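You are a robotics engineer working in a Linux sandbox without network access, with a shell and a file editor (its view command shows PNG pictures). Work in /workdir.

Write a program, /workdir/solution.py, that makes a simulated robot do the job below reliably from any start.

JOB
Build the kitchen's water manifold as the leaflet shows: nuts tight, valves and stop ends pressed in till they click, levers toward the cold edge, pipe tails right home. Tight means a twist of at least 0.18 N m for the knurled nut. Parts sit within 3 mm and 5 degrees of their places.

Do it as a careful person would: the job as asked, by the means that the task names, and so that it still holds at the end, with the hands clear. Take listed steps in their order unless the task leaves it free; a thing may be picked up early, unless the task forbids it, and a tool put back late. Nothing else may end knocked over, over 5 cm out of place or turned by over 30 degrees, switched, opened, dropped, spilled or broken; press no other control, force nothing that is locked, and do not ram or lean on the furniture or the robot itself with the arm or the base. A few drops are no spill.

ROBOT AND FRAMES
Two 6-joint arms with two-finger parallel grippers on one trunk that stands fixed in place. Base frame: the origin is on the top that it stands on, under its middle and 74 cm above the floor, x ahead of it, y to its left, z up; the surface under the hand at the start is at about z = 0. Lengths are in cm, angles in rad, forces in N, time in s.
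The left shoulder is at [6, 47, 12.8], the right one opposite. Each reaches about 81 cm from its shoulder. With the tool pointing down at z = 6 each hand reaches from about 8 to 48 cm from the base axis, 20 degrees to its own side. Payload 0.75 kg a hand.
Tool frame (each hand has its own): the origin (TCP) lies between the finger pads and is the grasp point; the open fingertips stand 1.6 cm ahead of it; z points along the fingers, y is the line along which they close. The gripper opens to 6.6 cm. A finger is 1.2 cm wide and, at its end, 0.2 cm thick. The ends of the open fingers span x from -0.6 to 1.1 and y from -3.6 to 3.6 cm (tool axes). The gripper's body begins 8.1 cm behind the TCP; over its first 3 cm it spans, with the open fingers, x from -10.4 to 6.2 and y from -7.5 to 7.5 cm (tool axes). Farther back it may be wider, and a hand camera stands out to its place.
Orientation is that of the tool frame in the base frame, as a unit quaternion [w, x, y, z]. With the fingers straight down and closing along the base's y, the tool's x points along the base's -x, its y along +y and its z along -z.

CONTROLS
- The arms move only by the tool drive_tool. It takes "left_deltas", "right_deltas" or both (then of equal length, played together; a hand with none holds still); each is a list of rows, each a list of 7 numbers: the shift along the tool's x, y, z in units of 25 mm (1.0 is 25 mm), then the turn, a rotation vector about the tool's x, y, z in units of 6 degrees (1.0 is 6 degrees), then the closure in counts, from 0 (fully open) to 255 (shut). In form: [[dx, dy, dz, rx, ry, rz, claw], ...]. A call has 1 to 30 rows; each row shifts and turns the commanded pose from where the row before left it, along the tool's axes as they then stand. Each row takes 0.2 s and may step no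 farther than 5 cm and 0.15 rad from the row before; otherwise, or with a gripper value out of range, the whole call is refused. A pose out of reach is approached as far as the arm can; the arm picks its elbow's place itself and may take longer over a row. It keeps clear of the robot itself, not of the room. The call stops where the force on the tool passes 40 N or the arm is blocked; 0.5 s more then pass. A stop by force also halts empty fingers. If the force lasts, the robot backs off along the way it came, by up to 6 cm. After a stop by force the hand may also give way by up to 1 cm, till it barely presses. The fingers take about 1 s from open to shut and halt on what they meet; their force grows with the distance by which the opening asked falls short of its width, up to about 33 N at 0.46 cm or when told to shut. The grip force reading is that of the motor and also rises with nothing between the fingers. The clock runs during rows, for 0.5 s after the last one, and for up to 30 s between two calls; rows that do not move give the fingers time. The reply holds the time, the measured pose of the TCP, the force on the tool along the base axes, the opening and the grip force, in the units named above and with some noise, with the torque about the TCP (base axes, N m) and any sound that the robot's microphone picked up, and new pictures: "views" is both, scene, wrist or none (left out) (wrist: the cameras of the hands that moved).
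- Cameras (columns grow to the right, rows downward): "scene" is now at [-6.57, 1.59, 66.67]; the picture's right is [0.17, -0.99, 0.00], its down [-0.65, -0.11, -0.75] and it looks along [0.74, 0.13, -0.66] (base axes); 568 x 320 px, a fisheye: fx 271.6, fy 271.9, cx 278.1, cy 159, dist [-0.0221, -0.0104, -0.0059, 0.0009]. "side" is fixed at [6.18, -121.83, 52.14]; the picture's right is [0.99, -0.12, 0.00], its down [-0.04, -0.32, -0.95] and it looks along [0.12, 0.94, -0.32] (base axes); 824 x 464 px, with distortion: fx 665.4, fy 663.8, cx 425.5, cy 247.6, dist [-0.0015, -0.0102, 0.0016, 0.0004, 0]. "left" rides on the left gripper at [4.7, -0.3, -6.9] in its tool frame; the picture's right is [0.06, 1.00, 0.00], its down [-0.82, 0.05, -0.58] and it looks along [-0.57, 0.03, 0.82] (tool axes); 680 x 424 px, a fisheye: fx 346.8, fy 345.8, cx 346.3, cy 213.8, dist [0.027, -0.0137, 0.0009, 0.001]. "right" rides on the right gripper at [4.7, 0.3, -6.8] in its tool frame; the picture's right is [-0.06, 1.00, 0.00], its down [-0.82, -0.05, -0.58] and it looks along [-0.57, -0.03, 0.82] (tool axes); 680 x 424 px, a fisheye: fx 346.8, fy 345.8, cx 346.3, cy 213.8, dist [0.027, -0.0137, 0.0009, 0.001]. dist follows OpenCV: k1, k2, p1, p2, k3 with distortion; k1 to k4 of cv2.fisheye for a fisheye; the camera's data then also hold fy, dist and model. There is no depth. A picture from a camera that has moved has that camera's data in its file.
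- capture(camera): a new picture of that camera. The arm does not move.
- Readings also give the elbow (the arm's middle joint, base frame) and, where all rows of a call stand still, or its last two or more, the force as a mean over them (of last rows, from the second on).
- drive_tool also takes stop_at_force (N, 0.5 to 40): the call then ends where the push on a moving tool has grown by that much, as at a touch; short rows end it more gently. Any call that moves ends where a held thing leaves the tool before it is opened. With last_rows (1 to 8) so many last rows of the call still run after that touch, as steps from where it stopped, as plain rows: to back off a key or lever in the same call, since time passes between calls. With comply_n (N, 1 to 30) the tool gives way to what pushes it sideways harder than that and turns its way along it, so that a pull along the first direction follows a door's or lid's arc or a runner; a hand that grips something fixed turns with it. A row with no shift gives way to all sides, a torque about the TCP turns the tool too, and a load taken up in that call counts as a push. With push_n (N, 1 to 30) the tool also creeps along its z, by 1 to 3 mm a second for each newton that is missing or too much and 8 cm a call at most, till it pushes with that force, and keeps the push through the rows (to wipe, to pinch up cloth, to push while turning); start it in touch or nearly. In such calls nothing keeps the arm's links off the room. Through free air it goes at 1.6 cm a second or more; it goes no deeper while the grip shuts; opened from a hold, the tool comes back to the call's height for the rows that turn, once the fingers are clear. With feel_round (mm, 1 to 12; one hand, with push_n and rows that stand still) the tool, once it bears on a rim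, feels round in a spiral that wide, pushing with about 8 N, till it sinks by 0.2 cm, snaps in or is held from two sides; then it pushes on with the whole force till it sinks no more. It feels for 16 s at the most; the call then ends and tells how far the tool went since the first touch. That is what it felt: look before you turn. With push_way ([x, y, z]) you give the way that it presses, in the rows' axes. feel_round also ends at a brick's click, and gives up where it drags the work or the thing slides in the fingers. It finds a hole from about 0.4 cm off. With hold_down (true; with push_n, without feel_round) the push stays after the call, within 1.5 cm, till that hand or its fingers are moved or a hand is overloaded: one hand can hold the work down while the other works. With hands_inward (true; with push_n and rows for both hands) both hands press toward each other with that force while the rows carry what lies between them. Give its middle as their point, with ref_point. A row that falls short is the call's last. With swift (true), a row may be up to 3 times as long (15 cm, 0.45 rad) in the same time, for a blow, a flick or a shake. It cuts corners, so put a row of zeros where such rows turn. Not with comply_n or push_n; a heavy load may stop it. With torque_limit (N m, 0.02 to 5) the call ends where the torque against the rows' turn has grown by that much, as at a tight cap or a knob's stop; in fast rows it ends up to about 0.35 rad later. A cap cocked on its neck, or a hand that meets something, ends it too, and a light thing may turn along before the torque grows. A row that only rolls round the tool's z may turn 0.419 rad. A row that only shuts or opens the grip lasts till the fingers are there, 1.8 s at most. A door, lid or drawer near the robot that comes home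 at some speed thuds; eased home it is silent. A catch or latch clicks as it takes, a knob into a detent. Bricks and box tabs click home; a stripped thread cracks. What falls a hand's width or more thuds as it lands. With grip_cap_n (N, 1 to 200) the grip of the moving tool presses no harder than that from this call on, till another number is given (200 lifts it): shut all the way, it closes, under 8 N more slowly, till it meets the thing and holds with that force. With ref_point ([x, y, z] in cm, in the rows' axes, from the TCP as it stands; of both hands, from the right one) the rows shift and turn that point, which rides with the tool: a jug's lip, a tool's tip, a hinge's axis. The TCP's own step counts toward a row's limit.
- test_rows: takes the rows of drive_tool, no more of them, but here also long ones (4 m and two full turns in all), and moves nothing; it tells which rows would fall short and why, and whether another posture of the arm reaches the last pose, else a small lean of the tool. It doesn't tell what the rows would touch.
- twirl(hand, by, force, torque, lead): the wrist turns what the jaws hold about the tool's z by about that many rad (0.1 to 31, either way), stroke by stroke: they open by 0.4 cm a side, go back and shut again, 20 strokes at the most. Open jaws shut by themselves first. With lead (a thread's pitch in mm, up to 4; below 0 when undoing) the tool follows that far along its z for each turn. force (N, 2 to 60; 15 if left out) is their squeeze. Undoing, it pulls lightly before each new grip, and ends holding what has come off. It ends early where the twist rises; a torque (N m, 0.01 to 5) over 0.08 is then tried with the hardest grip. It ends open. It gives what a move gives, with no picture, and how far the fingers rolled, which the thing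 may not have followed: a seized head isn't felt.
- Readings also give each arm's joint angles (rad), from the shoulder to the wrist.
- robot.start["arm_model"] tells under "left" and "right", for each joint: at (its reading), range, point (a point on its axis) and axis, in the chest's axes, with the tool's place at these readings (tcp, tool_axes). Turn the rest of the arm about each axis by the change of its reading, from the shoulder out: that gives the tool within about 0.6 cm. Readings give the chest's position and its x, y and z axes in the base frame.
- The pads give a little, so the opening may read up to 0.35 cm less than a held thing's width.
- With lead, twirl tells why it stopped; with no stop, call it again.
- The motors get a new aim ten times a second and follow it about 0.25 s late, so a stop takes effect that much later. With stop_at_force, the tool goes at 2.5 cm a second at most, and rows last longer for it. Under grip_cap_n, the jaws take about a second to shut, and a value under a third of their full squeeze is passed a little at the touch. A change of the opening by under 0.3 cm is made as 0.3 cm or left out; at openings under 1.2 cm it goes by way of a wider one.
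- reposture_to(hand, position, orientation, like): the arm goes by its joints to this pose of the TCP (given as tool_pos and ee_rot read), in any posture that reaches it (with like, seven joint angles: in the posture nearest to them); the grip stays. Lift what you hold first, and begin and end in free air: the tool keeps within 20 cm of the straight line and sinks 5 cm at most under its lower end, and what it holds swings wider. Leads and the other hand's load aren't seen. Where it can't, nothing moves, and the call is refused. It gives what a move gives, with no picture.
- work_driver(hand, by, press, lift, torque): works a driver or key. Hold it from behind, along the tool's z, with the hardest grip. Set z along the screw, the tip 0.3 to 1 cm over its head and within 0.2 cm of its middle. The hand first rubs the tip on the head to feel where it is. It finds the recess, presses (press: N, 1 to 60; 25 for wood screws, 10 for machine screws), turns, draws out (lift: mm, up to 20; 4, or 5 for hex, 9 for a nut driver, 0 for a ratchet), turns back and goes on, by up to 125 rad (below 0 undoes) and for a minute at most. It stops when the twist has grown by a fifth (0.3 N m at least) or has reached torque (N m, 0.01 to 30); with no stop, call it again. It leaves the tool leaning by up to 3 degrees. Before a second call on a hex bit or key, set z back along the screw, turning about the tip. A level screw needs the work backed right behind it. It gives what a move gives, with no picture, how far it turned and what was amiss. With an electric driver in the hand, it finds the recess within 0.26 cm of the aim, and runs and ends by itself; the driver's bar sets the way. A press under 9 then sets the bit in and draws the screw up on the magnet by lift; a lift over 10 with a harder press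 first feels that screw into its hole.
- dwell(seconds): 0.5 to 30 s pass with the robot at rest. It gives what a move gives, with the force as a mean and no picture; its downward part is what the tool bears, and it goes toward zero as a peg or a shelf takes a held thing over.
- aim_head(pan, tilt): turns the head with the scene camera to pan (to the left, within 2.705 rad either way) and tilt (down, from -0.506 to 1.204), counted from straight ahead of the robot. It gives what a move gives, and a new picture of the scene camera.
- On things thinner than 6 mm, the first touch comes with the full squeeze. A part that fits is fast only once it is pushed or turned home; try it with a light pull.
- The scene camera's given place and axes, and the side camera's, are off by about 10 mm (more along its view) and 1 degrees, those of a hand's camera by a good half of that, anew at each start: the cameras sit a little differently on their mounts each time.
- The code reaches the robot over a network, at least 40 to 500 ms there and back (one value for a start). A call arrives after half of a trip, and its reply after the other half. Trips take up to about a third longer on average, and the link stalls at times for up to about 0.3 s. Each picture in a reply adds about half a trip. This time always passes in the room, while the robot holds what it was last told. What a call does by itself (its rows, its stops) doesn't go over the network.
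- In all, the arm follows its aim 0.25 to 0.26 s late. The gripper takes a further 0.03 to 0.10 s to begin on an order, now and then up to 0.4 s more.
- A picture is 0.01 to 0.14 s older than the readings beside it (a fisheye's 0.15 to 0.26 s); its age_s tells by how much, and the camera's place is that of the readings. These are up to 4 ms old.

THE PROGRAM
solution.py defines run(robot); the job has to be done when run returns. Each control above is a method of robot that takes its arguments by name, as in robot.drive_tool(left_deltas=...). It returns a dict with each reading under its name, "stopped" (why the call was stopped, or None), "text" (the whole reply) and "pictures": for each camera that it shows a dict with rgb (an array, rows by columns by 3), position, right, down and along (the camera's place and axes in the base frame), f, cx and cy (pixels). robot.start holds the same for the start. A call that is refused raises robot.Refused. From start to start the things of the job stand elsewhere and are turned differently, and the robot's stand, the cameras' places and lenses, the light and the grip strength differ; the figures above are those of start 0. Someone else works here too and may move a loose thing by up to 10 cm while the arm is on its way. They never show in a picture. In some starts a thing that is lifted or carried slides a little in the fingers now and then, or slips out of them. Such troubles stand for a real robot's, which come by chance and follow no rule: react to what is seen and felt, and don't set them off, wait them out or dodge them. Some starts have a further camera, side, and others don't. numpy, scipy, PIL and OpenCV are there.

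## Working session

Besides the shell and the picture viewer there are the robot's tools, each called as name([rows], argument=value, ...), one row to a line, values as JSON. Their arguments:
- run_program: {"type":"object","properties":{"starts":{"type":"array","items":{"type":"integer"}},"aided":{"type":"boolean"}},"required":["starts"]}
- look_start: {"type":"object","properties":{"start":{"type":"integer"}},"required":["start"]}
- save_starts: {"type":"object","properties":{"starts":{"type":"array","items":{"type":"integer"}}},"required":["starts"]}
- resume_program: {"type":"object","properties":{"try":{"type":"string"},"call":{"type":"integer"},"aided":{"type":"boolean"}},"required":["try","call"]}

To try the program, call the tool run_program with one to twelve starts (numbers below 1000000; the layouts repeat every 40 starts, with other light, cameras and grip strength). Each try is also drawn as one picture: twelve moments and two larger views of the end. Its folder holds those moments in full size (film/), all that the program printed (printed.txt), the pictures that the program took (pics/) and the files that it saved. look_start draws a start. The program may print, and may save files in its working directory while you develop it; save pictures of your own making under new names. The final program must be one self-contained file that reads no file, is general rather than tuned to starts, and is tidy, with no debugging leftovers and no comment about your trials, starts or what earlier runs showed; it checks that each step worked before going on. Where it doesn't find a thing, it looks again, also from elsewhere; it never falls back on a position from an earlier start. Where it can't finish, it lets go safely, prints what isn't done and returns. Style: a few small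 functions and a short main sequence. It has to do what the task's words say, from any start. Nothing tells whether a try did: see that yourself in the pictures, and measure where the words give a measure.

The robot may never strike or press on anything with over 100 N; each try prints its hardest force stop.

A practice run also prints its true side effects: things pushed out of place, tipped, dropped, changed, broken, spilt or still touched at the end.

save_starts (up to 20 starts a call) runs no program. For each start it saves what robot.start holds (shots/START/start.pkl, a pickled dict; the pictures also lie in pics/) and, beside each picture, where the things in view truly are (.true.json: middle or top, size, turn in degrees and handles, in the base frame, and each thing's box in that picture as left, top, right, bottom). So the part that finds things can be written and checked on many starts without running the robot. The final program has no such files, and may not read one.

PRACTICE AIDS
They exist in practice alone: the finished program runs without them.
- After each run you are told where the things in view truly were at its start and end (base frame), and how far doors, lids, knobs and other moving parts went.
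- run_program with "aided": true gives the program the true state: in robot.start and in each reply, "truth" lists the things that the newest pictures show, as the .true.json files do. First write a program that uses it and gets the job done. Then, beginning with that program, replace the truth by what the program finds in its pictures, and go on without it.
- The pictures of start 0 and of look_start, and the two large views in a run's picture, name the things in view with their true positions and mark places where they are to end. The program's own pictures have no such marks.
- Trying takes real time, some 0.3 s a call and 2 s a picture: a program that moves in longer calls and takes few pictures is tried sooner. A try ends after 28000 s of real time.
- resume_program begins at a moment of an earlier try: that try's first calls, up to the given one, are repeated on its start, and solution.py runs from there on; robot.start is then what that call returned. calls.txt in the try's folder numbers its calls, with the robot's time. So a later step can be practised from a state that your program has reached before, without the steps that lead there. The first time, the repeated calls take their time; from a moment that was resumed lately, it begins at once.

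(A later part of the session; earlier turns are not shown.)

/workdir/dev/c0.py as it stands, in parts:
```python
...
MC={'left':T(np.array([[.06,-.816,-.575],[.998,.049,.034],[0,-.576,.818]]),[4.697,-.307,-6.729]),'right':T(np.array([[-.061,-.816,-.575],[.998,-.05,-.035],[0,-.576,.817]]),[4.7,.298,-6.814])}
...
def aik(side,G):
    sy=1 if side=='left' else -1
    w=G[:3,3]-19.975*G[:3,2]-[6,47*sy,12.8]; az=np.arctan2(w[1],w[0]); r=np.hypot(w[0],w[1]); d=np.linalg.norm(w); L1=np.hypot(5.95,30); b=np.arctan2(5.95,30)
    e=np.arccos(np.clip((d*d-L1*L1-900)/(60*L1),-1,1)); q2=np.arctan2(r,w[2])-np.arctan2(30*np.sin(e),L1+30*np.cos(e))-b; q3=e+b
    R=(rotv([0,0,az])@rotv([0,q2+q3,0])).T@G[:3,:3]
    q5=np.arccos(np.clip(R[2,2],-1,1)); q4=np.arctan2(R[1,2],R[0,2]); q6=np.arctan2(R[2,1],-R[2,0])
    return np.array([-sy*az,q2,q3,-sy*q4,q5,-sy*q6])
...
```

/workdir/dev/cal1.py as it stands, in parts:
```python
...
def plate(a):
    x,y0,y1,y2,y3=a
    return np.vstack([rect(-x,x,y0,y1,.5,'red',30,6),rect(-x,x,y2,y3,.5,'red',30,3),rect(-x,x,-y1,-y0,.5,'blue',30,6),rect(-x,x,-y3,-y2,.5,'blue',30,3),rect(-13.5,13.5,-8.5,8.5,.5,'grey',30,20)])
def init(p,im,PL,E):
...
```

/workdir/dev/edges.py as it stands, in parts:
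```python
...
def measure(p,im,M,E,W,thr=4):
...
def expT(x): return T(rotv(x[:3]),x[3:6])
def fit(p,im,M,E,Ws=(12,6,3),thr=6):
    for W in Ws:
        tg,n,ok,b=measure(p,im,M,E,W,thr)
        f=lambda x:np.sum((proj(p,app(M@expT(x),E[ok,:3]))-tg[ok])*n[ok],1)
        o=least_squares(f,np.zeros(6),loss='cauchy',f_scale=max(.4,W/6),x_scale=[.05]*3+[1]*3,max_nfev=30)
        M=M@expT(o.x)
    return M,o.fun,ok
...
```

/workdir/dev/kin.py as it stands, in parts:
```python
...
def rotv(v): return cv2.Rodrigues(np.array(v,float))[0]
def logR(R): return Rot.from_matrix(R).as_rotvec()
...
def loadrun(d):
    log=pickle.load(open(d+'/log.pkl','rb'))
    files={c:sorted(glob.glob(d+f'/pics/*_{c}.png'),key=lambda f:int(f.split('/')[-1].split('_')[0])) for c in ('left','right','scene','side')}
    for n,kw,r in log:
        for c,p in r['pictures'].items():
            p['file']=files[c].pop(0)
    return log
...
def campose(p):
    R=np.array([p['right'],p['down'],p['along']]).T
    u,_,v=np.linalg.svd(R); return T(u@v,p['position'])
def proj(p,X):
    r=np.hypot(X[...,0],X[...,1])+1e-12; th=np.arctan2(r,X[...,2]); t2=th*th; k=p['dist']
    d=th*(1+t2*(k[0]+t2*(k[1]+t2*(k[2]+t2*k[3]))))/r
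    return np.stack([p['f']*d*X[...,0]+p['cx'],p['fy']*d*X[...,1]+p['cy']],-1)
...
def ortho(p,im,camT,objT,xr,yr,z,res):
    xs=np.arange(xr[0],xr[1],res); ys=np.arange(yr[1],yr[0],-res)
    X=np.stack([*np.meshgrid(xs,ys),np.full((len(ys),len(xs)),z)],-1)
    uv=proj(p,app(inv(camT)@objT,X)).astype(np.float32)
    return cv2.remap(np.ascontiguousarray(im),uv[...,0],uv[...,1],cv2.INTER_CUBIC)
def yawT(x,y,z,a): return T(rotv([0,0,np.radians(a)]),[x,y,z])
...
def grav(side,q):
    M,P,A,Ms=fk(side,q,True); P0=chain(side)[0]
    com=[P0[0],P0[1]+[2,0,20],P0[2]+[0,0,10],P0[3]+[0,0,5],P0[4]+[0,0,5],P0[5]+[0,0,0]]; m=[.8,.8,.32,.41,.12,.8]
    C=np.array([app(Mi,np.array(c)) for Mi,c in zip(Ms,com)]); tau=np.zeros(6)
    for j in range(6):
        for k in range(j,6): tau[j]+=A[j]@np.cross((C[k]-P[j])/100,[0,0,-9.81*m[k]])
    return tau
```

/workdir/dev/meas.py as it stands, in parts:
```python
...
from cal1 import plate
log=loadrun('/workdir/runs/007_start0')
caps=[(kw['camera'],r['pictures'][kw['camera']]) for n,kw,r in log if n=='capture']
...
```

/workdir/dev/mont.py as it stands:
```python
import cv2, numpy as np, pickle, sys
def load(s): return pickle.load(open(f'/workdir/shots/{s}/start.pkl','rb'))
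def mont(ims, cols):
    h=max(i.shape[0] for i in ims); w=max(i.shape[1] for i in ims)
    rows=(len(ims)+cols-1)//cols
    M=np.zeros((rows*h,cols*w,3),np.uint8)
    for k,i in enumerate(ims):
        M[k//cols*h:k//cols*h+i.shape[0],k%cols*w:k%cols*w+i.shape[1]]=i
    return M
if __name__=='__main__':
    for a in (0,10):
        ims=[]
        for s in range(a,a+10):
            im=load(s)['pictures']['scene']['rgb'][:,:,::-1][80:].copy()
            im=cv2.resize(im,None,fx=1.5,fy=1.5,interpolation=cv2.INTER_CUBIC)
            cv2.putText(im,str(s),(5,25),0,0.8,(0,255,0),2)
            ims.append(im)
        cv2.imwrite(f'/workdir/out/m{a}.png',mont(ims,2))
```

View /workdir/out/a.png

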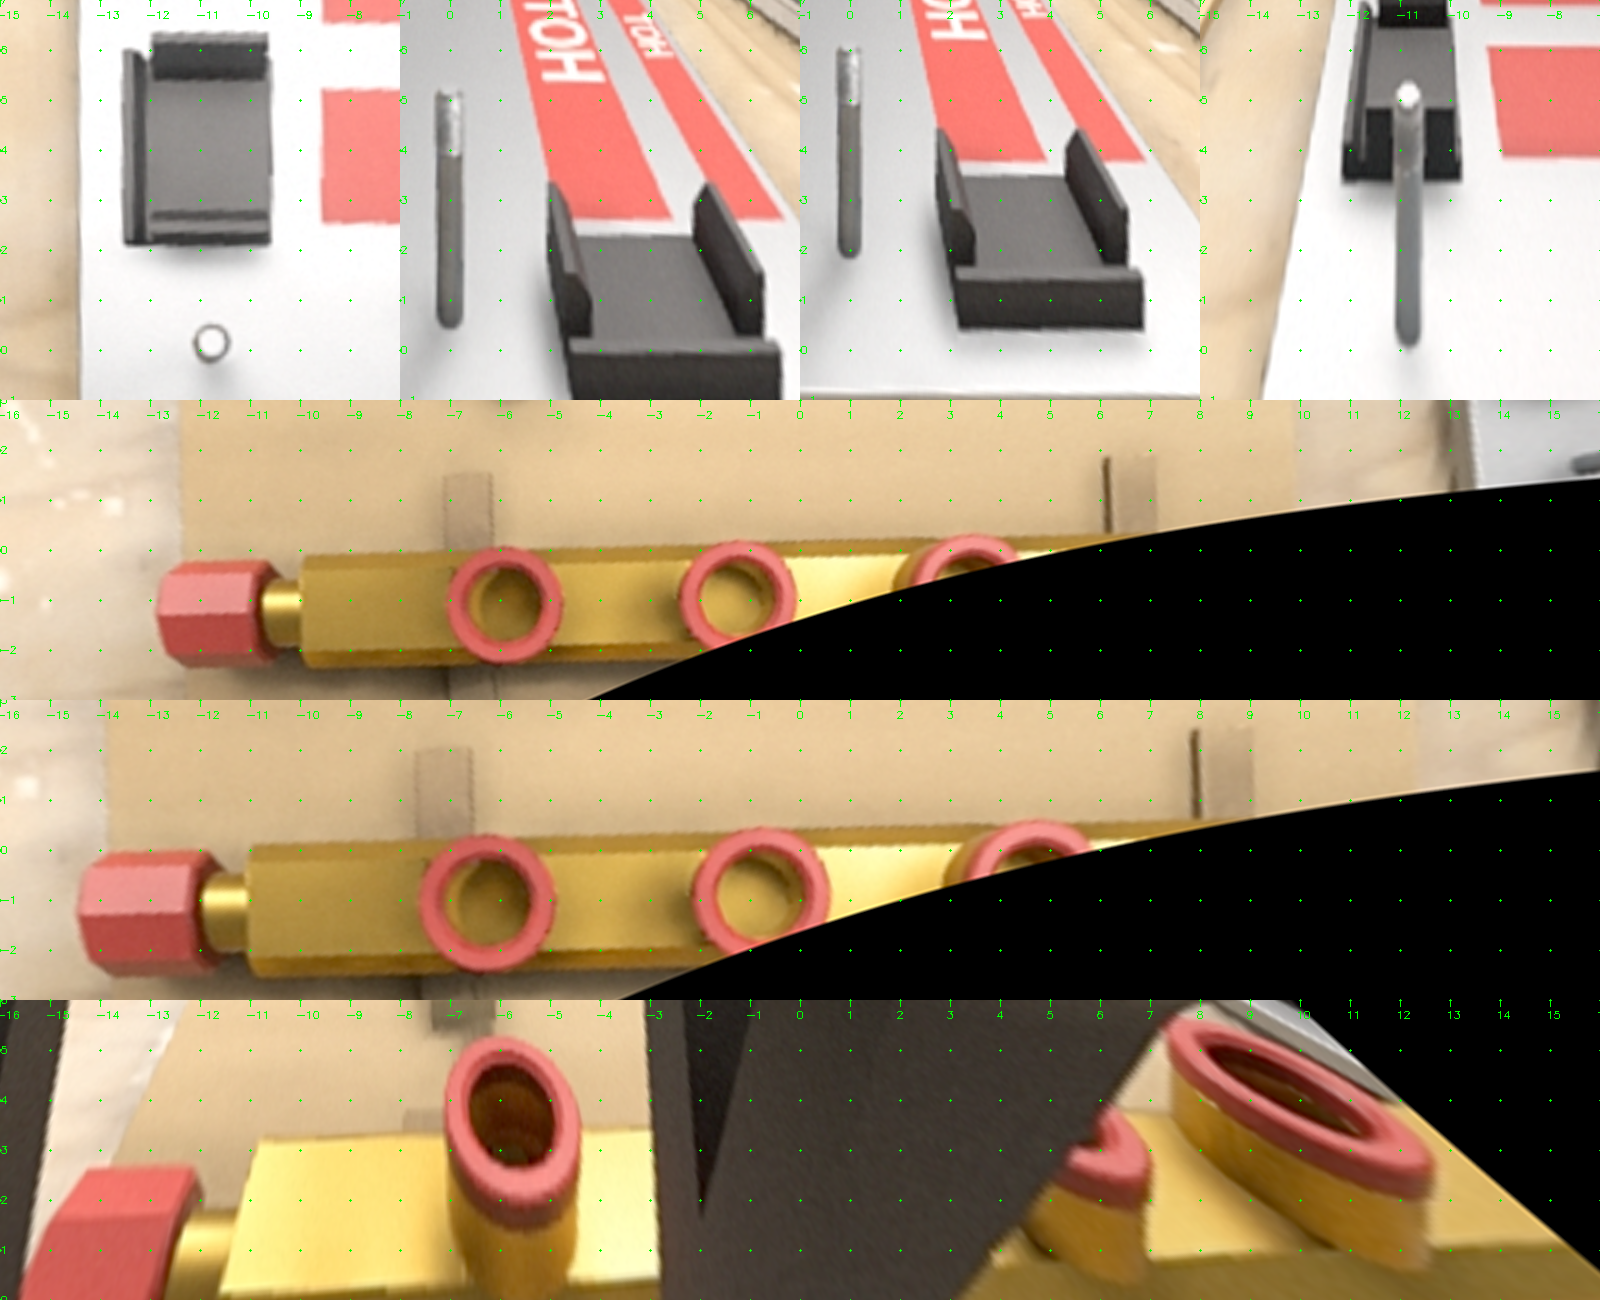

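```bash
cd /workdir
python3 - <<'E'
import sys; sys.path.insert(0,'dev')
from c0 import *
from mont import mont,load
from collections import Counter
log=loadrun('runs/007_start0')
print(Counter(t['name'] for n,kw,r in log for t in r.get('truth',[])), [len(r.get('truth',[])) for n,kw,r in log if n=='capture'])
ims=[]
for s in range(40):
    p=load(s)['pictures']['scene']
    o=ortho(p,p['rgb'],campose(p),T(rotv([0,0,-np.pi/2])),(-65,62),(0,62),1,.3)[:,:,::-1].copy()
    cv2.putText(o,str(s),(5,25),0,0.8,(0,255,0),2)
    for x in (20,40,50): cv2.line(o,(0,int((62-x)/.3)),(8,int((62-x)/.3)),(0,255,0))
    ims.append(o)
cv2.imwrite('out/a.png',mont(ims,5))
im=load(0)['pictures']['side']['rgb'][40:330,420:700,::-1]
cv2.imwrite('out/b.png',cv2.resize((255*(im/255.)**.6).astype(np.uint8),None,fx=2.5,fy=2.5,interpolation=cv2.INTER_CUBIC))
E
```

```text
Counter({'pipe tail': 930, 'red stem valve': 465, 'bridge clamp': 310, 'manifold wall plate': 155, 'hot manifold': 155, 'cold manifold': 155, 'stop end': 155, 'blue stem valve': 155}) [16, 16, 16, 16, 16, 16, 16, 16, 16, 16, 16, 16, 16, 16, 16, 16, 16, 16, 16, 16, 16, 16]
```

View /workdir/out/a.png

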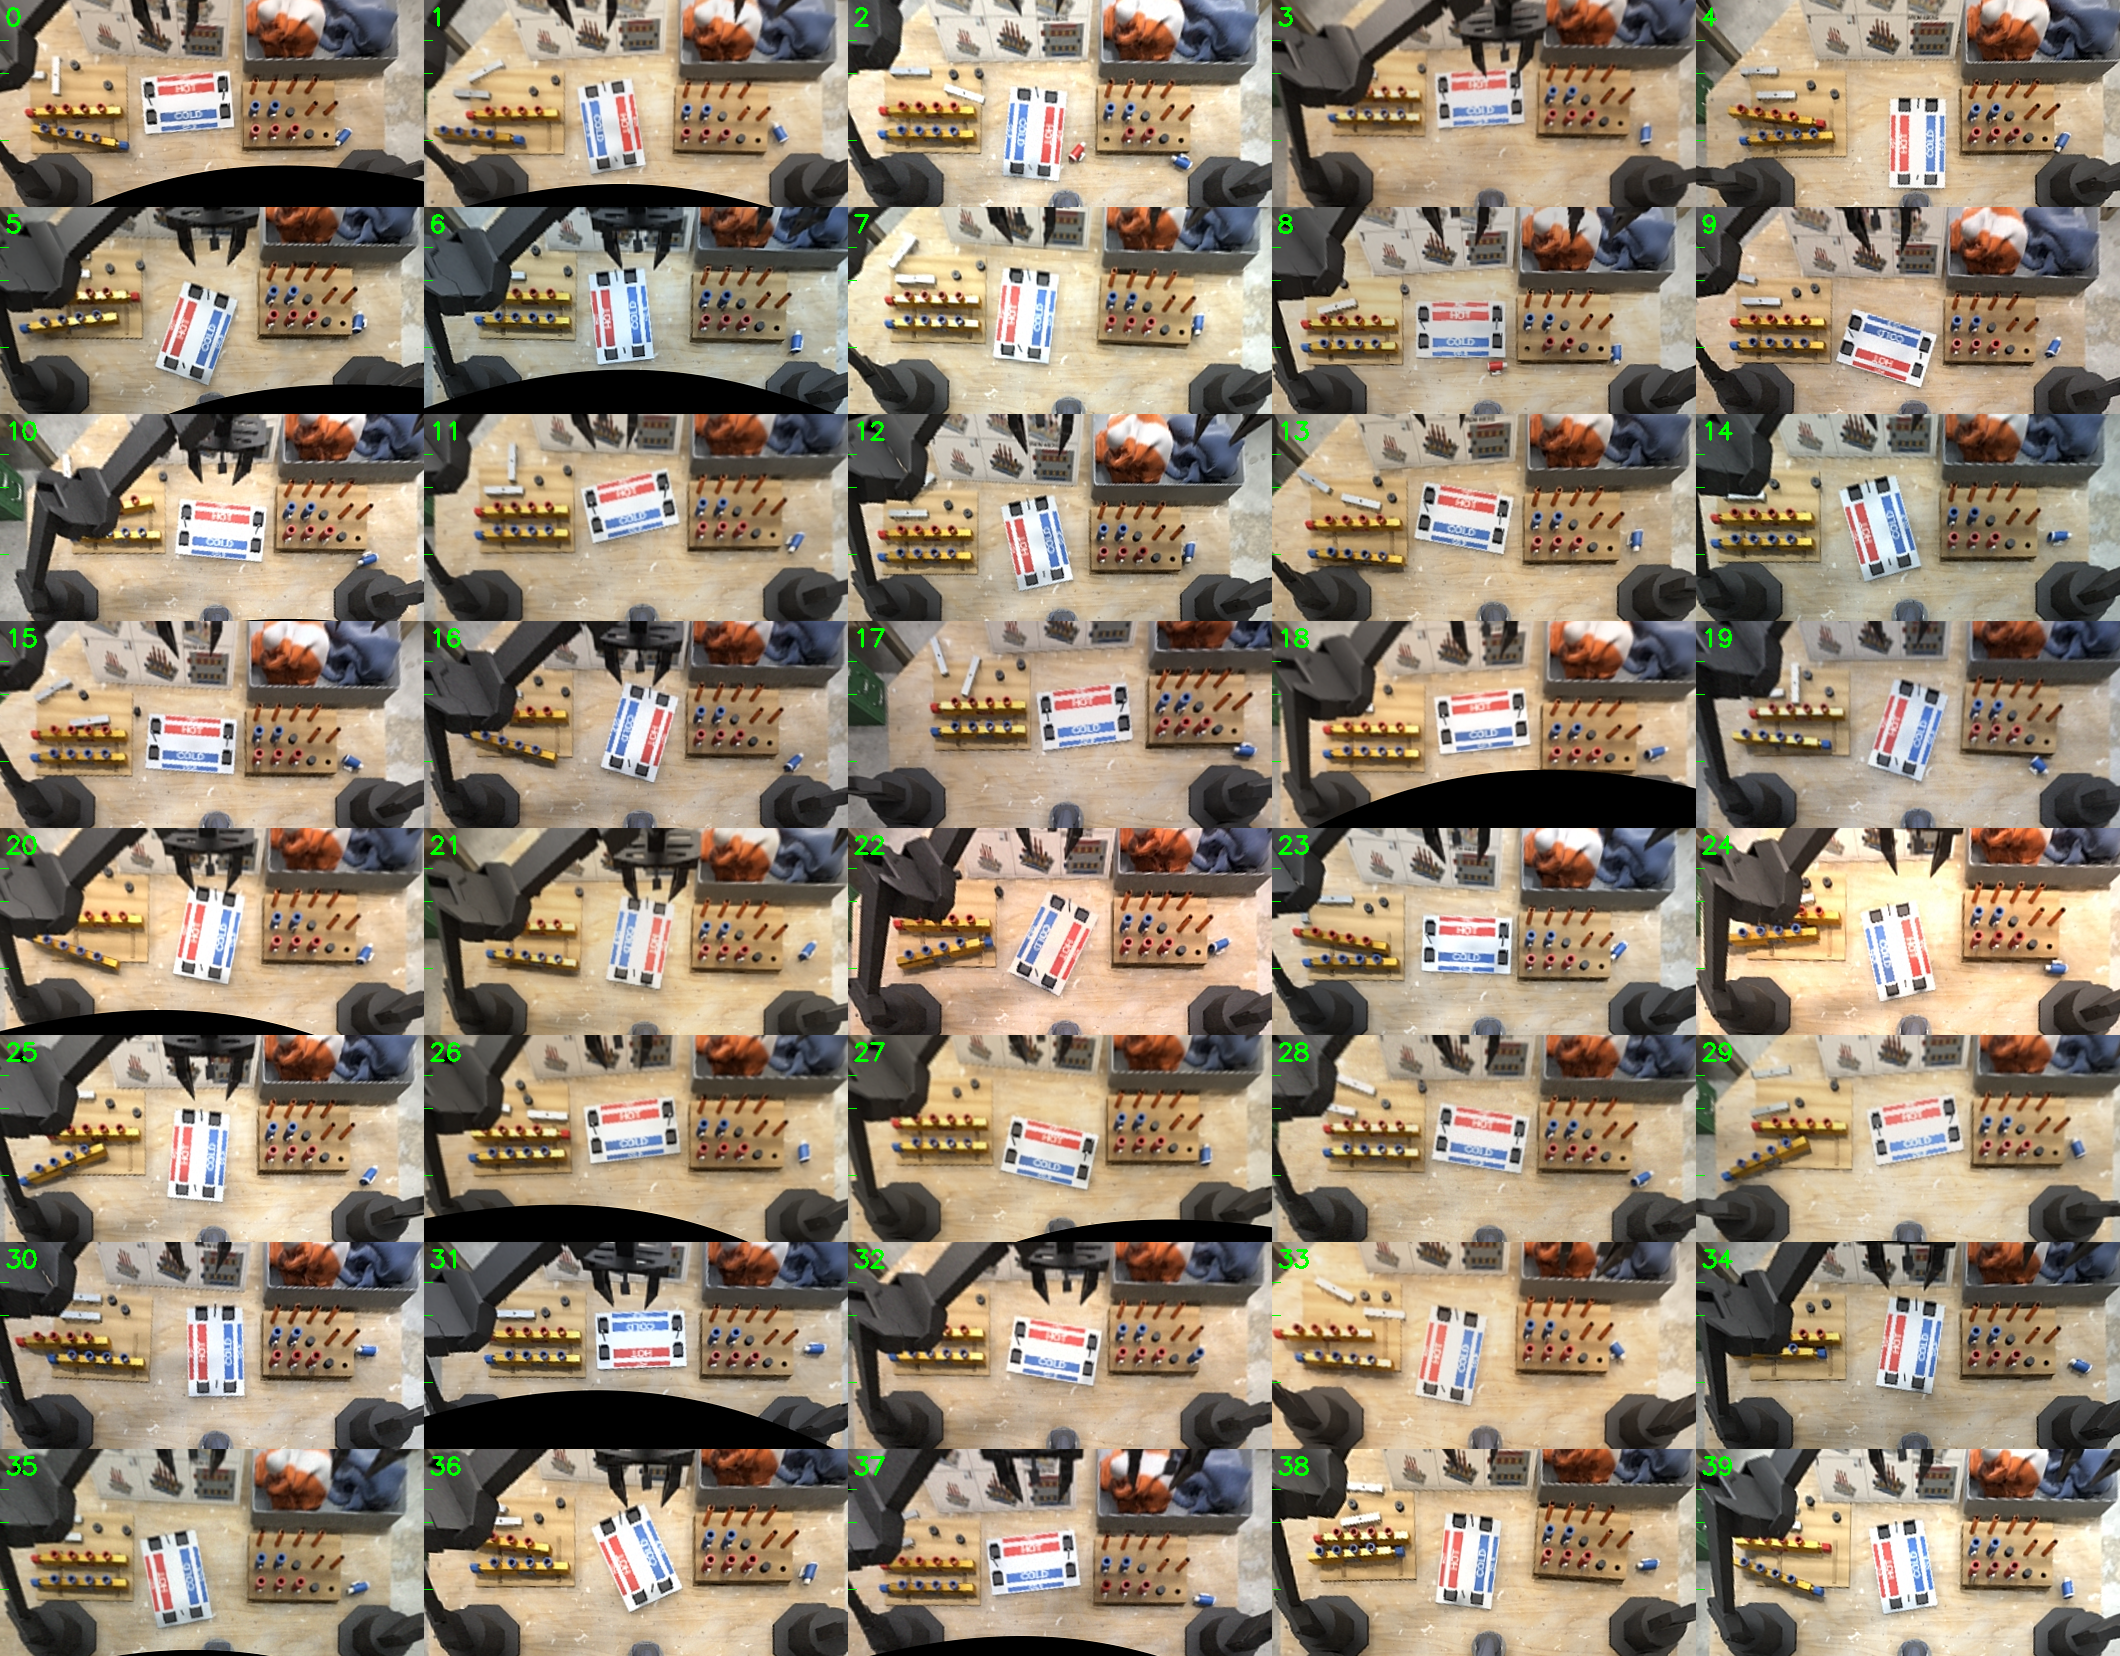

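View /workdir/out/b.png

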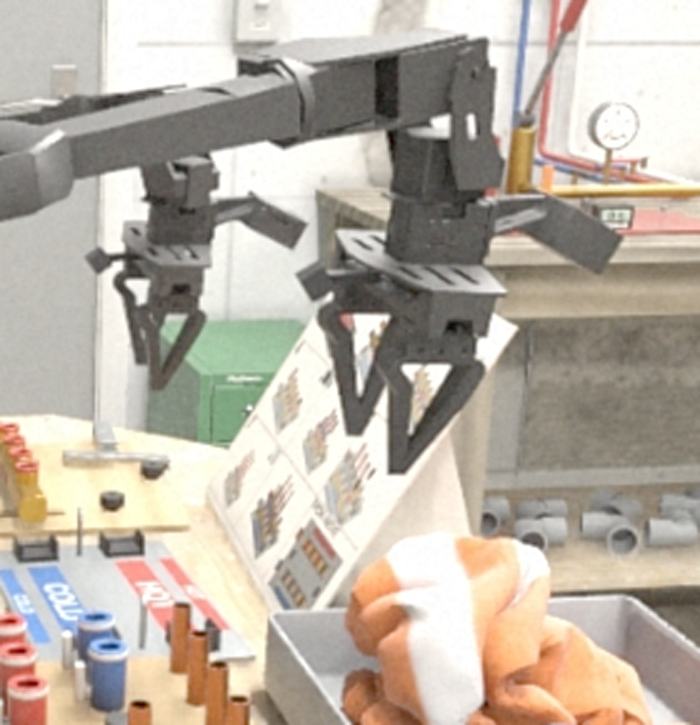

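```bash
cd /workdir
mkdir -p src; cat > src/a_geom.py <<'E'
"""Builds the water manifold of the leaflet. Lengths in cm, poses as 4 x 4 matrices in the base frame."""
import cv2
import numpy as np
from numpy.linalg import inv, norm
from scipy.optimize import least_squares
from scipy.spatial.transform import Rotation

DEG = np.pi / 180


# ---------------------------------------------------------------- poses

def turn(x=0.0, y=0.0, z=0.0):
    out = np.eye(4)
    out[:3, :3] = cv2.Rodrigues(np.array([x, y, z], float))[0]
    return out


def shift(x=0.0, y=0.0, z=0.0):
    out = np.eye(4)
    out[:3, 3] = x, y, z
    return out


def step(six):
    """The pose given by a rotation vector and a shift."""
    return shift(*six[3:]) @ turn(*six[:3])


def gap(a, b):
    """The step that leads from pose a to pose b, in a's axes."""
    d = inv(a) @ b
    return np.r_[Rotation.from_matrix(d[:3, :3]).as_rotvec(), d[:3, 3]]


def apply(pose, points):
    return np.asarray(points, float) @ pose[:3, :3].T + pose[:3, 3]


def unit(v):
    return v / (norm(v, axis=-1, keepdims=True) + 1e-12)


def heading(v):
    return np.arctan2(v[1], v[0])


def wrap(angle):
    return (angle + np.pi) % (2 * np.pi) - np.pi


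def hand_pose(point, azimuth, lean=0.0):
    """A tool at the point with its fingers down, leaning so that they point toward the azimuth."""
    return shift(*point) @ turn(z=azimuth) @ turn(y=np.pi - lean)

E
cat > src/b_arm.py <<'E'

# ---------------------------------------------------------------- arms

UPPER, FORE, HAND, CRANK = np.hypot(5.95, 30), 30.0, 19.975, np.arctan2(5.95, 30)
JOINT_LOW = np.array([-2.9, -1.2, 0.45, -1.7, 0.3, -2.98])
JOINT_HIGH = np.array([2.9, 1.18, 2.8, 1.7, 2.14, 2.98])
DRAG = np.array([0.1, 1.0, 0.5, 0.2, 0.25, 0.15]) * DEG
ROW_UNITS = np.array([6 * DEG] * 3 + [2.5] * 3)
FULL_OPENING = 6.6


class Arm:
    """One arm. Its readings are corrected by joint offsets and a camera mount that calibrate() finds."""

    def __init__(self, robot, side):
        self.robot, self.side, self.sign = robot, side, 1 if side == "left" else -1
        self.shoulder = np.array([6.0, 47.0 * self.sign, 12.8])
        self.offsets, self.mount = np.zeros(6), np.eye(4)
        self.claw = 0
        self.take(robot.start)
        self.command = self.reading

    def take(self, reply):
        w, x, y, z = reply[self.side + "_ee_rot"]
        self.reading = shift(*reply[self.side + "_tool_pos"]) @ turn(*Rotation.from_quat([x, y, z, w]).as_rotvec())
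        self.joints = np.delete(reply[self.side + "_joint angles"], 2)
        self.opening = reply[self.side + "_opening"]
        self.force = np.array(reply[self.side + "_force"])
        self.reply = reply

    def forward(self, q):
        s = -self.sign
        return (shift(*self.shoulder) @ turn(z=s * q[0]) @ turn(y=q[1]) @ shift(5.95, 0, 30) @ turn(y=q[2])
                @ shift(z=FORE) @ turn(z=s * q[3]) @ turn(y=q[4]) @ turn(z=s * q[5]) @ shift(z=HAND))

    def inverse(self, pose):
        s = -self.sign
        wrist = pose[:3, 3] - HAND * pose[:3, 2] - self.shoulder
        bend = np.arccos(np.clip((wrist @ wrist - UPPER ** 2 - FORE ** 2) / (2 * UPPER * FORE), -1, 1))
        rise = np.arctan2(norm(wrist[:2]), wrist[2]) - np.arctan2(FORE * np.sin(bend), UPPER + FORE * np.cos(bend))
        r = (turn(z=heading(wrist)) @ turn(y=rise + bend))[:3, :3].T @ pose[:3, :3]
        return np.array([s * heading(wrist), rise - CRANK, bend + CRANK, s * heading(r[:, 2]),
                         np.arccos(np.clip(r[2, 2], -1, 1)), s * np.arctan2(r[2, 1], -r[2, 0])])

    def joints_for(self, pose):
        return self.inverse(pose) - self.offsets

    def room(self, pose):
        """How far (rad) the joints stay inside their working range at this pose; below 0 it is out of reach."""
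        q = self.joints_for(pose)
        return min((q - JOINT_LOW).min(), (JOINT_HIGH - q).min())

    def correction(self, q, offsets):
        return self.forward(q + offsets) @ inv(self.forward(q))

    @property
    def pose(self):
        return self.correction(self.joints, self.offsets) @ self.reading

    def send(self, commands, views="none", **options):
        """Plays the commanded poses, one a row; returns why the call stopped, or None."""
        for first in range(0, len(commands), 30):
            rows = []
            for command in commands[first:first + 30]:
                six = gap(self.command, command) / ROW_UNITS
                rows.append([*map(float, six[3:]), *map(float, six[:3]), self.claw])
                self.command = command
            last = first + 30 >= len(commands)
            self.take(self.robot.drive_tool(**{self.side + "_deltas": rows}, views=views if last else "none", **options))
            if self.reply["stopped"]:
                self.command = self.reading
                return self.reply["stopped"]
        return None

    def between(self, start, goal, pace):
        """Poses along the straight line, turning as the joints do; the last is the goal."""
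        a, b = self.inverse(start), self.inverse(goal)
        count = int(np.ceil(max(norm(goal[:3, 3] - start[:3, 3]) / pace, abs(b - a).sum() / 0.3,
                                norm(gap(start, goal)[:3]) / 0.1, abs(b - a)[5] / 0.1, 1)))
        poses = []
        for k in np.linspace(0, 1, count + 1)[1:-1]:
            swung = self.forward(a + k * (b - a))
            straight = swung.copy()
            straight[:3, 3] = start[:3, 3] + k * (goal[:3, 3] - start[:3, 3])
            poses.append((swung, straight))
        fits = all(self.room(straight) > -0.15 for _, straight in poses)
        return [pair[fits] for pair in poses] + [goal]

    def move(self, *goals, pace=3.0, rest=0, **options):
        commands, q = [self.command], self.joints
        for goal in goals:
            target = self.joints_for(goal)
            commands += self.between(commands[-1], self.forward(target + DRAG * np.tanh((target - q) / DEG)), pace)
            q = target
        return self.send(commands[1:] + commands[-1:] * rest, **options)

    def grip(self, opening, **options):
        self.claw = int(round(255 * np.clip(1 - opening / FULL_OPENING, 0, 1)))
        return self.send([self.command] * 2, **options)

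E
cat > dev/logger.py <<'E'

import pickle, sys, time, traceback
np.set_printoptions(precision=2, suppress=True, linewidth=200)
class Logger:
    def __init__(s,robot):
        s._r=robot; s.start=robot.start; s.Refused=robot.Refused; s.log=[('start',{},s.strip(robot.start))]; s.truth=robot.start.get('truth'); s.n=0
    def strip(s,r):
        r=dict(r); r['pictures']={k:{a:b for a,b in v.items() if a!='rgb'} for k,v in r.get('pictures',{}).items()}; return r
    def __getattr__(s,n):
        def f(**kw):
            r=getattr(s._r,n)(**kw); s.log.append((n,kw,s.strip(r))); s.truth=r.get('truth',s.truth); s.n+=1; return r
        return f
    def save(s): pickle.dump(s.log,open('log.pkl','wb'))
def run(robot):
    robot=Logger(robot)
    try: main(robot)
    finally: robot.save()
E
cat > dev/e5.py <<'E'
def main(robot):
    L=Arm(robot,'left'); R=Arm(robot,'right'); rng=np.random.default_rng(1)
    t=robot.start['truth'][0]; C=np.array([*t['centre'][:2],0.6])
    if abs(t['centre'][0]-31.2)<.01 and abs(t['centre'][1]-7.5)<.01:
      for p,az,lean in (([30,12,14],-.9,0),([30,-2,16],-1.,.6),([35,40,14],0,0)):
        G=hand_pose(p,az,lean); q0=L.inverse(G); up=L.inverse(shift(z=2)@G)-q0
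        L.move(G)
        for name,H,n in (('hook4',np.where(abs(up)>.5*DEG,np.sign(up),1)*np.array([1.5,3,2.5,1.5,1.5,1.5])*DEG,4),('hook10',np.where(abs(up)>.5*DEG,np.sign(up),1)*np.array([1.5,3,2.5,1.5,1.5,1.5])*DEG,10),('dither',np.array([.8,2,1.5,1,1,1])*DEG,0)):
            E=[];X=[]
            for k in range(8):
                q=q0+rng.normal(0,.2*DEG,6)
                ks=[.5,1,1]+list(np.linspace(1,0,n+1)[1:]) if n else [a*s for a,s in zip(np.repeat(np.linspace(1,.1,8),2),[1,1,-1,-1]*4)]+[0]
                L.send([L.forward(q+H*a) for a in ks]+[L.forward(q)])
                E.append(np.degrees(L.inverse(L.reading)-q)); X.append(L.reading[:3,3]-L.forward(q)[:3,3])
            print(p,name,np.sign(H),'mean',np.mean(E,0),'std',np.std(E,0),'pos std',np.std(X,0))
    for A in (L,R):
        if A is R: L.move(hand_pose([30,50,25],0))
        az0=heading(C-A.shoulder); k=0
        A.move(hand_pose([30,20*A.sign,28],az0))
        while k<24:
            far=k%3==0
            az=az0+rng.uniform(-1,1)*(.5 if far else 2.2); lean=rng.uniform(.3,.7) if far else rng.uniform(-.6,.6)
            G=hand_pose([0,0,0],az,lean)@turn(x=rng.uniform(-.35,.35))
            v=(G@turn(y=-rng.uniform(14,25)*DEG))[:3,2]
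            cam=C+[rng.uniform(-2,2),rng.uniform(-2,2),0]+v*(rng.uniform(21,32))/v[2]
            G[:3,3]=cam-G[:3,:3]@[4.7,0,-6.9]; p=G[:3,3]
            if A.room(G)<.05 or p[0]>36 or p[2]<14 or p[0]<16 or (G@shift(z=-20))[0,3]<14: continue
            k+=1
            A.move(G,rest=2,views='wrist')
E
cat src/a_geom.py src/b_arm.py dev/logger.py dev/e5.py > solution.py
```

```text
(no output)
```

run_program(starts=[0,4,7], aided=true)

```text
start 0: the program crashed; ended at 48 s after 18 calls; force stops 0; side effects: none; picture: runs/008_start0/film.png
truly, at the start (base frame, cm): manifold wall plate middle [31.2, 7.5, 2.7], turned -86.0 degrees; hot manifold middle [27.5, 40.2, 3.4], turned -90.0 degrees; cold manifold middle [20.2, 38.4, 3.4], turned 79.0 degrees; pipe tail middle [26.5, -27.9, 4.3], turned -180.0 degrees; pipe tail middle [26.5, -33.3, 4.3], turned -180.0 degrees; pipe tail middle [32.9, -11.7, 4.3], turned -180.0 degrees; pipe tail middle [32.9, -17.1, 4.3], turned -180.0 degrees; pipe tail middle [32.9, -22.5, 4.3], turned -180.0 degrees; pipe tail middle [32.9, -27.9, 4.3], turned -180.0 degrees; bridge clamp middle [39.1, 46.0, 1.1], turned -179.0 degrees; bridge clamp middle [39.5, 54.9, 1.1], turned -96.0 degrees; red stem valve middle [19.5, -11.7, 4.2], turned -90.0 degrees; red stem valve middle [19.5, -17.1, 4.2], turned -90.0 degrees; red stem valve middle [19.5, -22.5, 4.2], turned -90.0 degrees; stop end middle [20.1, -27.9, 2.7], turned -180.0 degrees; blue stem valve middle [19.9, -38.4, 1.1], turned 49.0 degrees
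truly, at the end (base frame, cm): manifold wall plate middle [31.2, 7.5, 2.7], turned -86.0 degrees; hot manifold middle [27.5, 40.2, 3.4], turned -90.0 degrees; cold manifold middle [20.2, 38.4, 3.4], turned 79.0 degrees; pipe tail middle [26.5, -27.9, 4.3], turned -180.0 degrees; pipe tail middle [26.5, -33.3, 4.3], turned -180.0 degrees; pipe tail middle [32.9, -11.7, 4.3], turned -180.0 degrees; pipe tail middle [32.9, -17.1, 4.3], turned -180.0 degrees; pipe tail middle [32.9, -22.5, 4.3], turned -180.0 degrees; pipe tail middle [32.9, -27.9, 4.3], turned -180.0 degrees; bridge clamp middle [39.1, 46.0, 1.1], turned -179.0 degrees; bridge clamp middle [39.5, 54.9, 1.1], turned -96.0 degrees; red stem valve middle [19.5, -11.7, 4.2], turned -90.0 degrees; red stem valve middle [19.5, -17.1, 4.2], turned -90.0 degrees; red stem valve middle [19.5, -22.5, 4.2], turned -90.0 degrees; stop end middle [20.1, -27.9, 2.7], turned -180.0 degrees; blue stem valve middle [19.9, -38.4, 1.1], turned 49.0 degrees
[30, 12, 14] hook4 [ 1. -1. -1.  1.  1.  1.] mean [ 0.26 -1.09 -0.07 -0.03 -0.    0.32] std [0.13 0.25 0.4  0.13 0.23 0.15] pos std [0.05 0.13 0.05]
[30, 12, 14] hook10 [ 1. -1. -1.  1.  1.  1.] mean [ 0.27 -1.15 -0.12 -0.12  0.07  0.33] std [0.08 0.11 0.11 0.07 0.1  0.15] pos std [0.06 0.04 0.05]
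Traceback (most recent call last):
  File "solution.py", line 171, in run
    try: main(robot)
         ~~~~^^^^^^^
  File "solution.py", line 185, in main
    L.send([L.forward(q+H*a) for a in ks]+[L.forward(q)])
    ~~~~~~^^^^^^^^^^^^^^^^^^^^^^^^^^^^^^^^^^^^^^^^^^^^^^^
  File "solution.py", line 124, in send
    self.take(self.robot.drive_tool(**{self.side + "_deltas": rows}, views=views if last else "none", **options))
              ~~~~~~~~~~~~~~~~~~~~~^^^^^^^^^^^^^^^^^^^^^^^^^^^^^^^^^^^^^^^^^^^^^^^^^^^^^^^^^^^^^^^^^^^^^^^^^^^^^
  File "solution.py", line 166, in f
    r=getattr(s._r,n)(**kw); s.log.append((n,kw,s.strip(r))); s.truth=r.get('truth',s.truth); s.n+=1; return r
Refused: row 3 steps farther than a row can; nothing moved

start 4: the program ran to its end; ended at 235 s after 56 calls; force stops 0; side effects: none; picture: runs/008_start4/film.png
truly, at the start (base frame, cm): manifold wall plate middle [20.1, -1.0, 2.7], turned -1.0 degrees; hot manifold middle [27.2, 40.1, 3.3], turned 82.0 degrees; cold manifold middle [21.1, 37.4, 3.4], turned -88.0 degrees; pipe tail middle [26.5, -32.9, 4.3], turned 180.0 degrees; pipe tail middle [26.5, -38.3, 4.3], turned 180.0 degrees; pipe tail middle [32.9, -16.7, 4.3], turned 180.0 degrees; pipe tail middle [32.9, -22.1, 4.3], turned 180.0 degrees; pipe tail middle [32.9, -27.5, 4.3], turned 180.0 degrees; pipe tail middle [32.9, -32.9, 4.3], turned 180.0 degrees; bridge clamp middle [34.5, 41.1, 1.5], turned -90.0 degrees; bridge clamp middle [42.1, 46.4, 1.1], turned -93.0 degrees; red stem valve middle [19.5, -16.7, 4.2], turned -90.0 degrees; red stem valve middle [19.5, -22.1, 4.2], turned -90.0 degrees; red stem valve middle [19.5, -27.5, 4.2], turned -90.0 degrees; stop end middle [20.1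, -32.9, 2.7], turned 180.0 degrees; blue stem valve middle [19.6, -43.4, 1.1], turned 60.0 degrees
truly, at the end (base frame, cm): manifold wall plate middle [20.1, -1.0, 2.7], turned -1.0 degrees; hot manifold middle [27.2, 40.1, 3.3], turned 82.0 degrees; cold manifold middle [21.1, 37.4, 3.4], turned -88.0 degrees; pipe tail middle [26.5, -32.9, 4.3], turned 180.0 degrees; pipe tail middle [26.5, -38.3, 4.3], turned 180.0 degrees; pipe tail middle [32.9, -16.7, 4.3], turned 180.0 degrees; pipe tail middle [32.9, -22.1, 4.3], turned 180.0 degrees; pipe tail middle [32.9, -27.5, 4.3], turned 180.0 degrees; pipe tail middle [32.9, -32.9, 4.3], turned 180.0 degrees; bridge clamp middle [34.5, 41.1, 1.5], turned -90.0 degrees; bridge clamp middle [42.1, 46.4, 1.1], turned -93.0 degrees; red stem valve middle [19.5, -16.7, 4.2], turned -90.0 degrees; red stem valve middle [19.5, -22.1, 4.2], turned -90.0 degrees; red stem valve middle [19.5, -27.5, 4.2], turned -90.0 degrees; stop end middle [20.1, -32.9, 2.7], turned 180.0 degrees; blue stem valve middle [19.6, -43.4, 1.1], turned 60.0 degrees

start 7: the program ran to its end; ended at 214 s after 56 calls; force stops 0; side effects: none; picture: runs/008_start7/film.png
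truly, at the start (base frame, cm): manifold wall plate middle [29.8, 13.3, 2.7], turned -6.0 degrees; hot manifold middle [32.5, 40.1, 3.4], turned -90.0 degrees; cold manifold middle [25.7, 40.1, 3.4], turned -90.0 degrees; pipe tail middle [31.1, -27.8, 4.3], turned 178.0 degrees; pipe tail middle [30.9, -33.2, 4.3], turned 178.0 degrees; pipe tail middle [38.0, -11.8, 4.3], turned 178.0 degrees; pipe tail middle [37.8, -17.2, 4.3], turned 178.0 degrees; pipe tail middle [37.7, -22.6, 4.3], turned 178.0 degrees; pipe tail middle [37.5, -28.0, 4.3], turned 178.0 degrees; bridge clamp middle [39.5, 46.1, 1.5], turned -90.0 degrees; bridge clamp middle [47.8, 50.3, 1.1], turned 147.0 degrees; red stem valve middle [24.7, -11.4, 4.2], turned -92.0 degrees; red stem valve middle [24.5, -16.8, 4.2], turned -92.0 degrees; red stem valve middle [24.3, -22.2, 4.2], turned -92.0 degrees; stop end middle [24.7, -27.6, 2.7], turned 178.0 degrees; blue stem valve middle [27.4, -38.0, 1.1], turned 84.0 degrees
truly, at the end (base frame, cm): manifold wall plate middle [29.8, 13.3, 2.7], turned -6.0 degrees; hot manifold middle [32.5, 40.1, 3.4], turned -90.0 degrees; cold manifold middle [25.7, 40.1, 3.4], turned -90.0 degrees; pipe tail middle [31.1, -27.8, 4.3], turned 178.0 degrees; pipe tail middle [30.9, -33.2, 4.3], turned 178.0 degrees; pipe tail middle [38.0, -11.8, 4.3], turned 178.0 degrees; pipe tail middle [37.8, -17.2, 4.3], turned 178.0 degrees; pipe tail middle [37.7, -22.6, 4.3], turned 178.0 degrees; pipe tail middle [37.5, -28.0, 4.3], turned 178.0 degrees; bridge clamp middle [39.5, 46.1, 1.5], turned -90.0 degrees; bridge clamp middle [47.8, 50.3, 1.1], turned 147.0 degrees; red stem valve middle [24.7, -11.4, 4.2], turned -92.0 degrees; red stem valve middle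 [24.5, -16.8, 4.2], turned -92.0 degrees; red stem valve middle [24.3, -22.2, 4.2], turned -92.0 degrees; stop end middle [24.7, -27.6, 2.7], turned 178.0 degrees; blue stem valve middle [27.4, -38.0, 1.1], turned 84.0 degrees
```

```bash
cd /workdir
sed -i "s/,\.5,'red'/,.6,'red'/g; s/,\.5,'blue'/,.6,'blue'/g; s/,\.5,'grey'/,.6,'grey'/g" dev/cal1.py
cat > dev/cal3.py <<'E'
import sys; sys.path.insert(0,'/workdir/dev')
from c0 import *
import cal1
d=sys.argv[1]
log=loadrun(d); t=log[0][2]['truth'][0]; PL0=yawT(*t['centre'][:2],0,t['yaw'])
E=cal1.plate([8.5,2.6,5.4,6.7,8.1])[:276]
out=[]
for i,(n,kw,r) in enumerate(log[1:]):
    for side,p in r['pictures'].items():
        im=rgb(p).astype(np.float32)
        M=cal1.init(p,im,PL0,E); M,f,ok=fit(p,im,M,E,(14,10,7,4,3,2))
        tg,nn,ok,b=measure(p,im,M,E,2,6); g=lambda M:np.sum((proj(p,app(M,E[ok,:3]))-tg[ok])*nn[ok],1)
        Jm=np.array([(g(M@expT(1e-4*e))-g(M))/1e-4 for e in np.eye(6)]).T[abs(g(M))<1]
        if len(Jm)>100: out.append(dict(side=side,p=p,M=M,S=np.linalg.cholesky(Jm.T@Jm/.6**2+1e-6*np.eye(6)).T,q=aik(side,campose(p)@inv(MC[side]))))
for side in ('left','right'):
    O=[o for o in out if o['side']==side]; G=np.array([grav(side,o['q']) for o in O]); print(side,len(O),'G range',G.min(0),G.max(0))
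    def res(x,mode,w=True):
        PL=PL0@expT(np.r_[0,0,x[2:5],0]); C=MC[side]@expT(x[6:12]); R=[]
        for k,o in enumerate(O):
            dq=x[12:18]+mode[0]*x[18:24]*G[k]+mode[1]*x[24:30]*np.tanh(G[k]/.05)
            D=inv(o['M'])@inv(fk(side,o['q']+dq)@C)@PL; e=np.r_[logR(D[:3,:3]),D[:3,3]]
            R.append(o['S']@e if w else np.r_[np.degrees(e[:3]),e[3:]])
        return np.array(R)
    sig=np.r_[[.002]*2,.005,[.04]*3,[.01]*3,.4,.4,.9,[.05]*6,[.03]*6,[.03]*6]
    for mode in ((0,0),(1,0),(1,1)):
        o=least_squares(lambda x:np.r_[res(x,mode).ravel(),x/sig],np.zeros(30),loss='cauchy',f_scale=4,x_scale=sig)
        x=o.x; R=res(x,mode,False); print(mode,'cost %.0f'%o.cost,'rms deg/cm',1.48*np.median(abs(R),0),'cam',np.degrees(x[6:9]).round(2),x[9:12].round(2))
        print('  off',np.degrees(x[12:18]).round(2),'comp',np.degrees(x[18:24]).round(2),'bl',np.degrees(x[24:30]).round(2))
E
python3 dev/cal3.py runs/008_start4 > out/1.txt & python3 dev/cal3.py runs/008_start7 > out/2.txt; wait; cat out/1.txt out/2.txt
```

```text
left 24 G range [ 0.     0.524  3.73  -0.559 -0.202 -0.   ] [0.    9.267 4.371 0.03  0.306 0.   ]
(0, 0) cost 374 rms deg/cm [0.22  0.436 0.1   0.019 0.021 0.023] cam [-0.06 -0.15  0.09] [0.11 0.31 0.01]
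  off [ 0.14 -0.12 -0.13  1.38 -1.04 -5.42] comp [0. 0. 0. 0. 0. 0.] bl [0. 0. 0. 0. 0. 0.]
(1, 0) cost 324 rms deg/cm [0.137 0.35  0.081 0.021 0.027 0.019] cam [-0.13 -0.13  0.11] [0.11 0.24 0.07]
  off [ 0.03 -0.1   0.8   1.53 -0.95 -5.55] comp [-0.   -0.01 -0.22  0.27  0.32  0.  ] bl [0. 0. 0. 0. 0. 0.]
(1, 1) cost 300 rms deg/cm [0.13  0.302 0.072 0.024 0.022 0.022] cam [-0.15 -0.14  0.1 ] [0.11 0.23 0.06]
  off [ 0.04 -0.07  0.4   1.49 -0.97 -5.49] comp [ 0.   -0.01 -0.16  0.36  0.3  -0.  ] bl [ 0.   -0.03  0.14 -0.08 -0.01  0.  ]
right 24 G range [ 0.     0.769  3.75  -0.52  -0.188 -0.   ] [0.    8.975 4.365 0.28  0.34  0.   ]
(0, 0) cost 258 rms deg/cm [0.179 0.216 0.075 0.021 0.012 0.022] cam [-1.03  0.29  0.21] [0.42 0.34 0.43]
  off [ 0.16  0.09  0.04 -0.88  0.42  1.82] comp [0. 0. 0. 0. 0. 0.] bl [0. 0. 0. 0. 0. 0.]
(1, 0) cost 230 rms deg/cm [0.102 0.19  0.061 0.018 0.009 0.021] cam [-1.08  0.29  0.22] [0.42 0.28 0.48]
  off [ 0.12  0.02 -0.01 -0.83  0.51  1.88] comp [-0.    0.    0.    0.2   0.18  0.  ] bl [0. 0. 0. 0. 0. 0.]
(1, 1) cost 219 rms deg/cm [0.118 0.175 0.059 0.019 0.014 0.025] cam [-1.06  0.3   0.22] [0.41 0.29 0.48]
  off [ 0.12  0.09 -0.14 -0.83  0.52  1.84] comp [-0.   -0.01  0.03  0.19 -0.01  0.  ] bl [ 0.    0.03 -0.05 -0.01  0.03  0.  ]
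left 24 G range [ 0.     0.068  3.698 -0.512 -0.274 -0.   ] [0.    8.67  4.266 0.307 0.364 0.   ]
(0, 0) cost 578 rms deg/cm [0.225 0.43  0.143 0.05  0.03  0.045] cam [ 0.49 -0.16 -0.09] [0.32 0.06 0.7 ]
  off [ 1.76  0.43 -0.2  -3.45 -1.49 -1.68] comp [0. 0. 0. 0. 0. 0.] bl [0. 0. 0. 0. 0. 0.]
(1, 0) cost 401 rms deg/cm [0.284 0.225 0.075 0.032 0.025 0.042] cam [ 0.24 -0.23 -0.15] [ 0.33 -0.15  0.78]
  off [ 1.71 -0.03  0.02 -3.38 -1.19 -1.34] comp [ 0.    0.04 -0.06  0.53  0.31  0.  ] bl [0. 0. 0. 0. 0. 0.]
(1, 1) cost 396 rms deg/cm [0.304 0.228 0.075 0.031 0.023 0.044] cam [ 0.24 -0.23 -0.16] [ 0.33 -0.15  0.78]
  off [ 1.7   0.53 -0.1  -3.37 -1.2  -1.31] comp [ 0.    0.04 -0.02  0.56  0.34 -0.  ] bl [ 0.   -0.6  -0.03 -0.01 -0.01  0.  ]
right 24 G range [ 0.     2.474  4.092 -0.556  0.059 -0.   ] [0.    9.504 4.512 0.205 0.484 0.   ]
(0, 0) cost 412 rms deg/cm [0.149 0.124 0.095 0.027 0.038 0.05 ] cam [-0.04  0.36  0.21] [-0.32  0.04 -0.72]
  off [ 0.77  0.47 -0.09 -3.6   1.16 -2.36] comp [0. 0. 0. 0. 0. 0.] bl [0. 0. 0. 0. 0. 0.]
(1, 0) cost 297 rms deg/cm [0.062 0.048 0.047 0.024 0.036 0.04 ] cam [-0.19  0.38  0.23] [-0.33 -0.12 -0.6 ]
  off [ 0.75  0.56  0.09 -3.55  1.26 -2.32] comp [ 0.   -0.01 -0.1   0.37  0.5   0.  ] bl [0. 0. 0. 0. 0. 0.]
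(1, 1) cost 296 rms deg/cm [0.063 0.053 0.046 0.024 0.037 0.039] cam [-0.19  0.38  0.22] [-0.33 -0.12 -0.59]
  off [ 0.76  0.39  0.23 -3.56  1.36 -2.29] comp [-0.   -0.01 -0.14  0.33  0.57  0.  ] bl [-0.    0.14  0.08  0.01 -0.12  0.  ]
```

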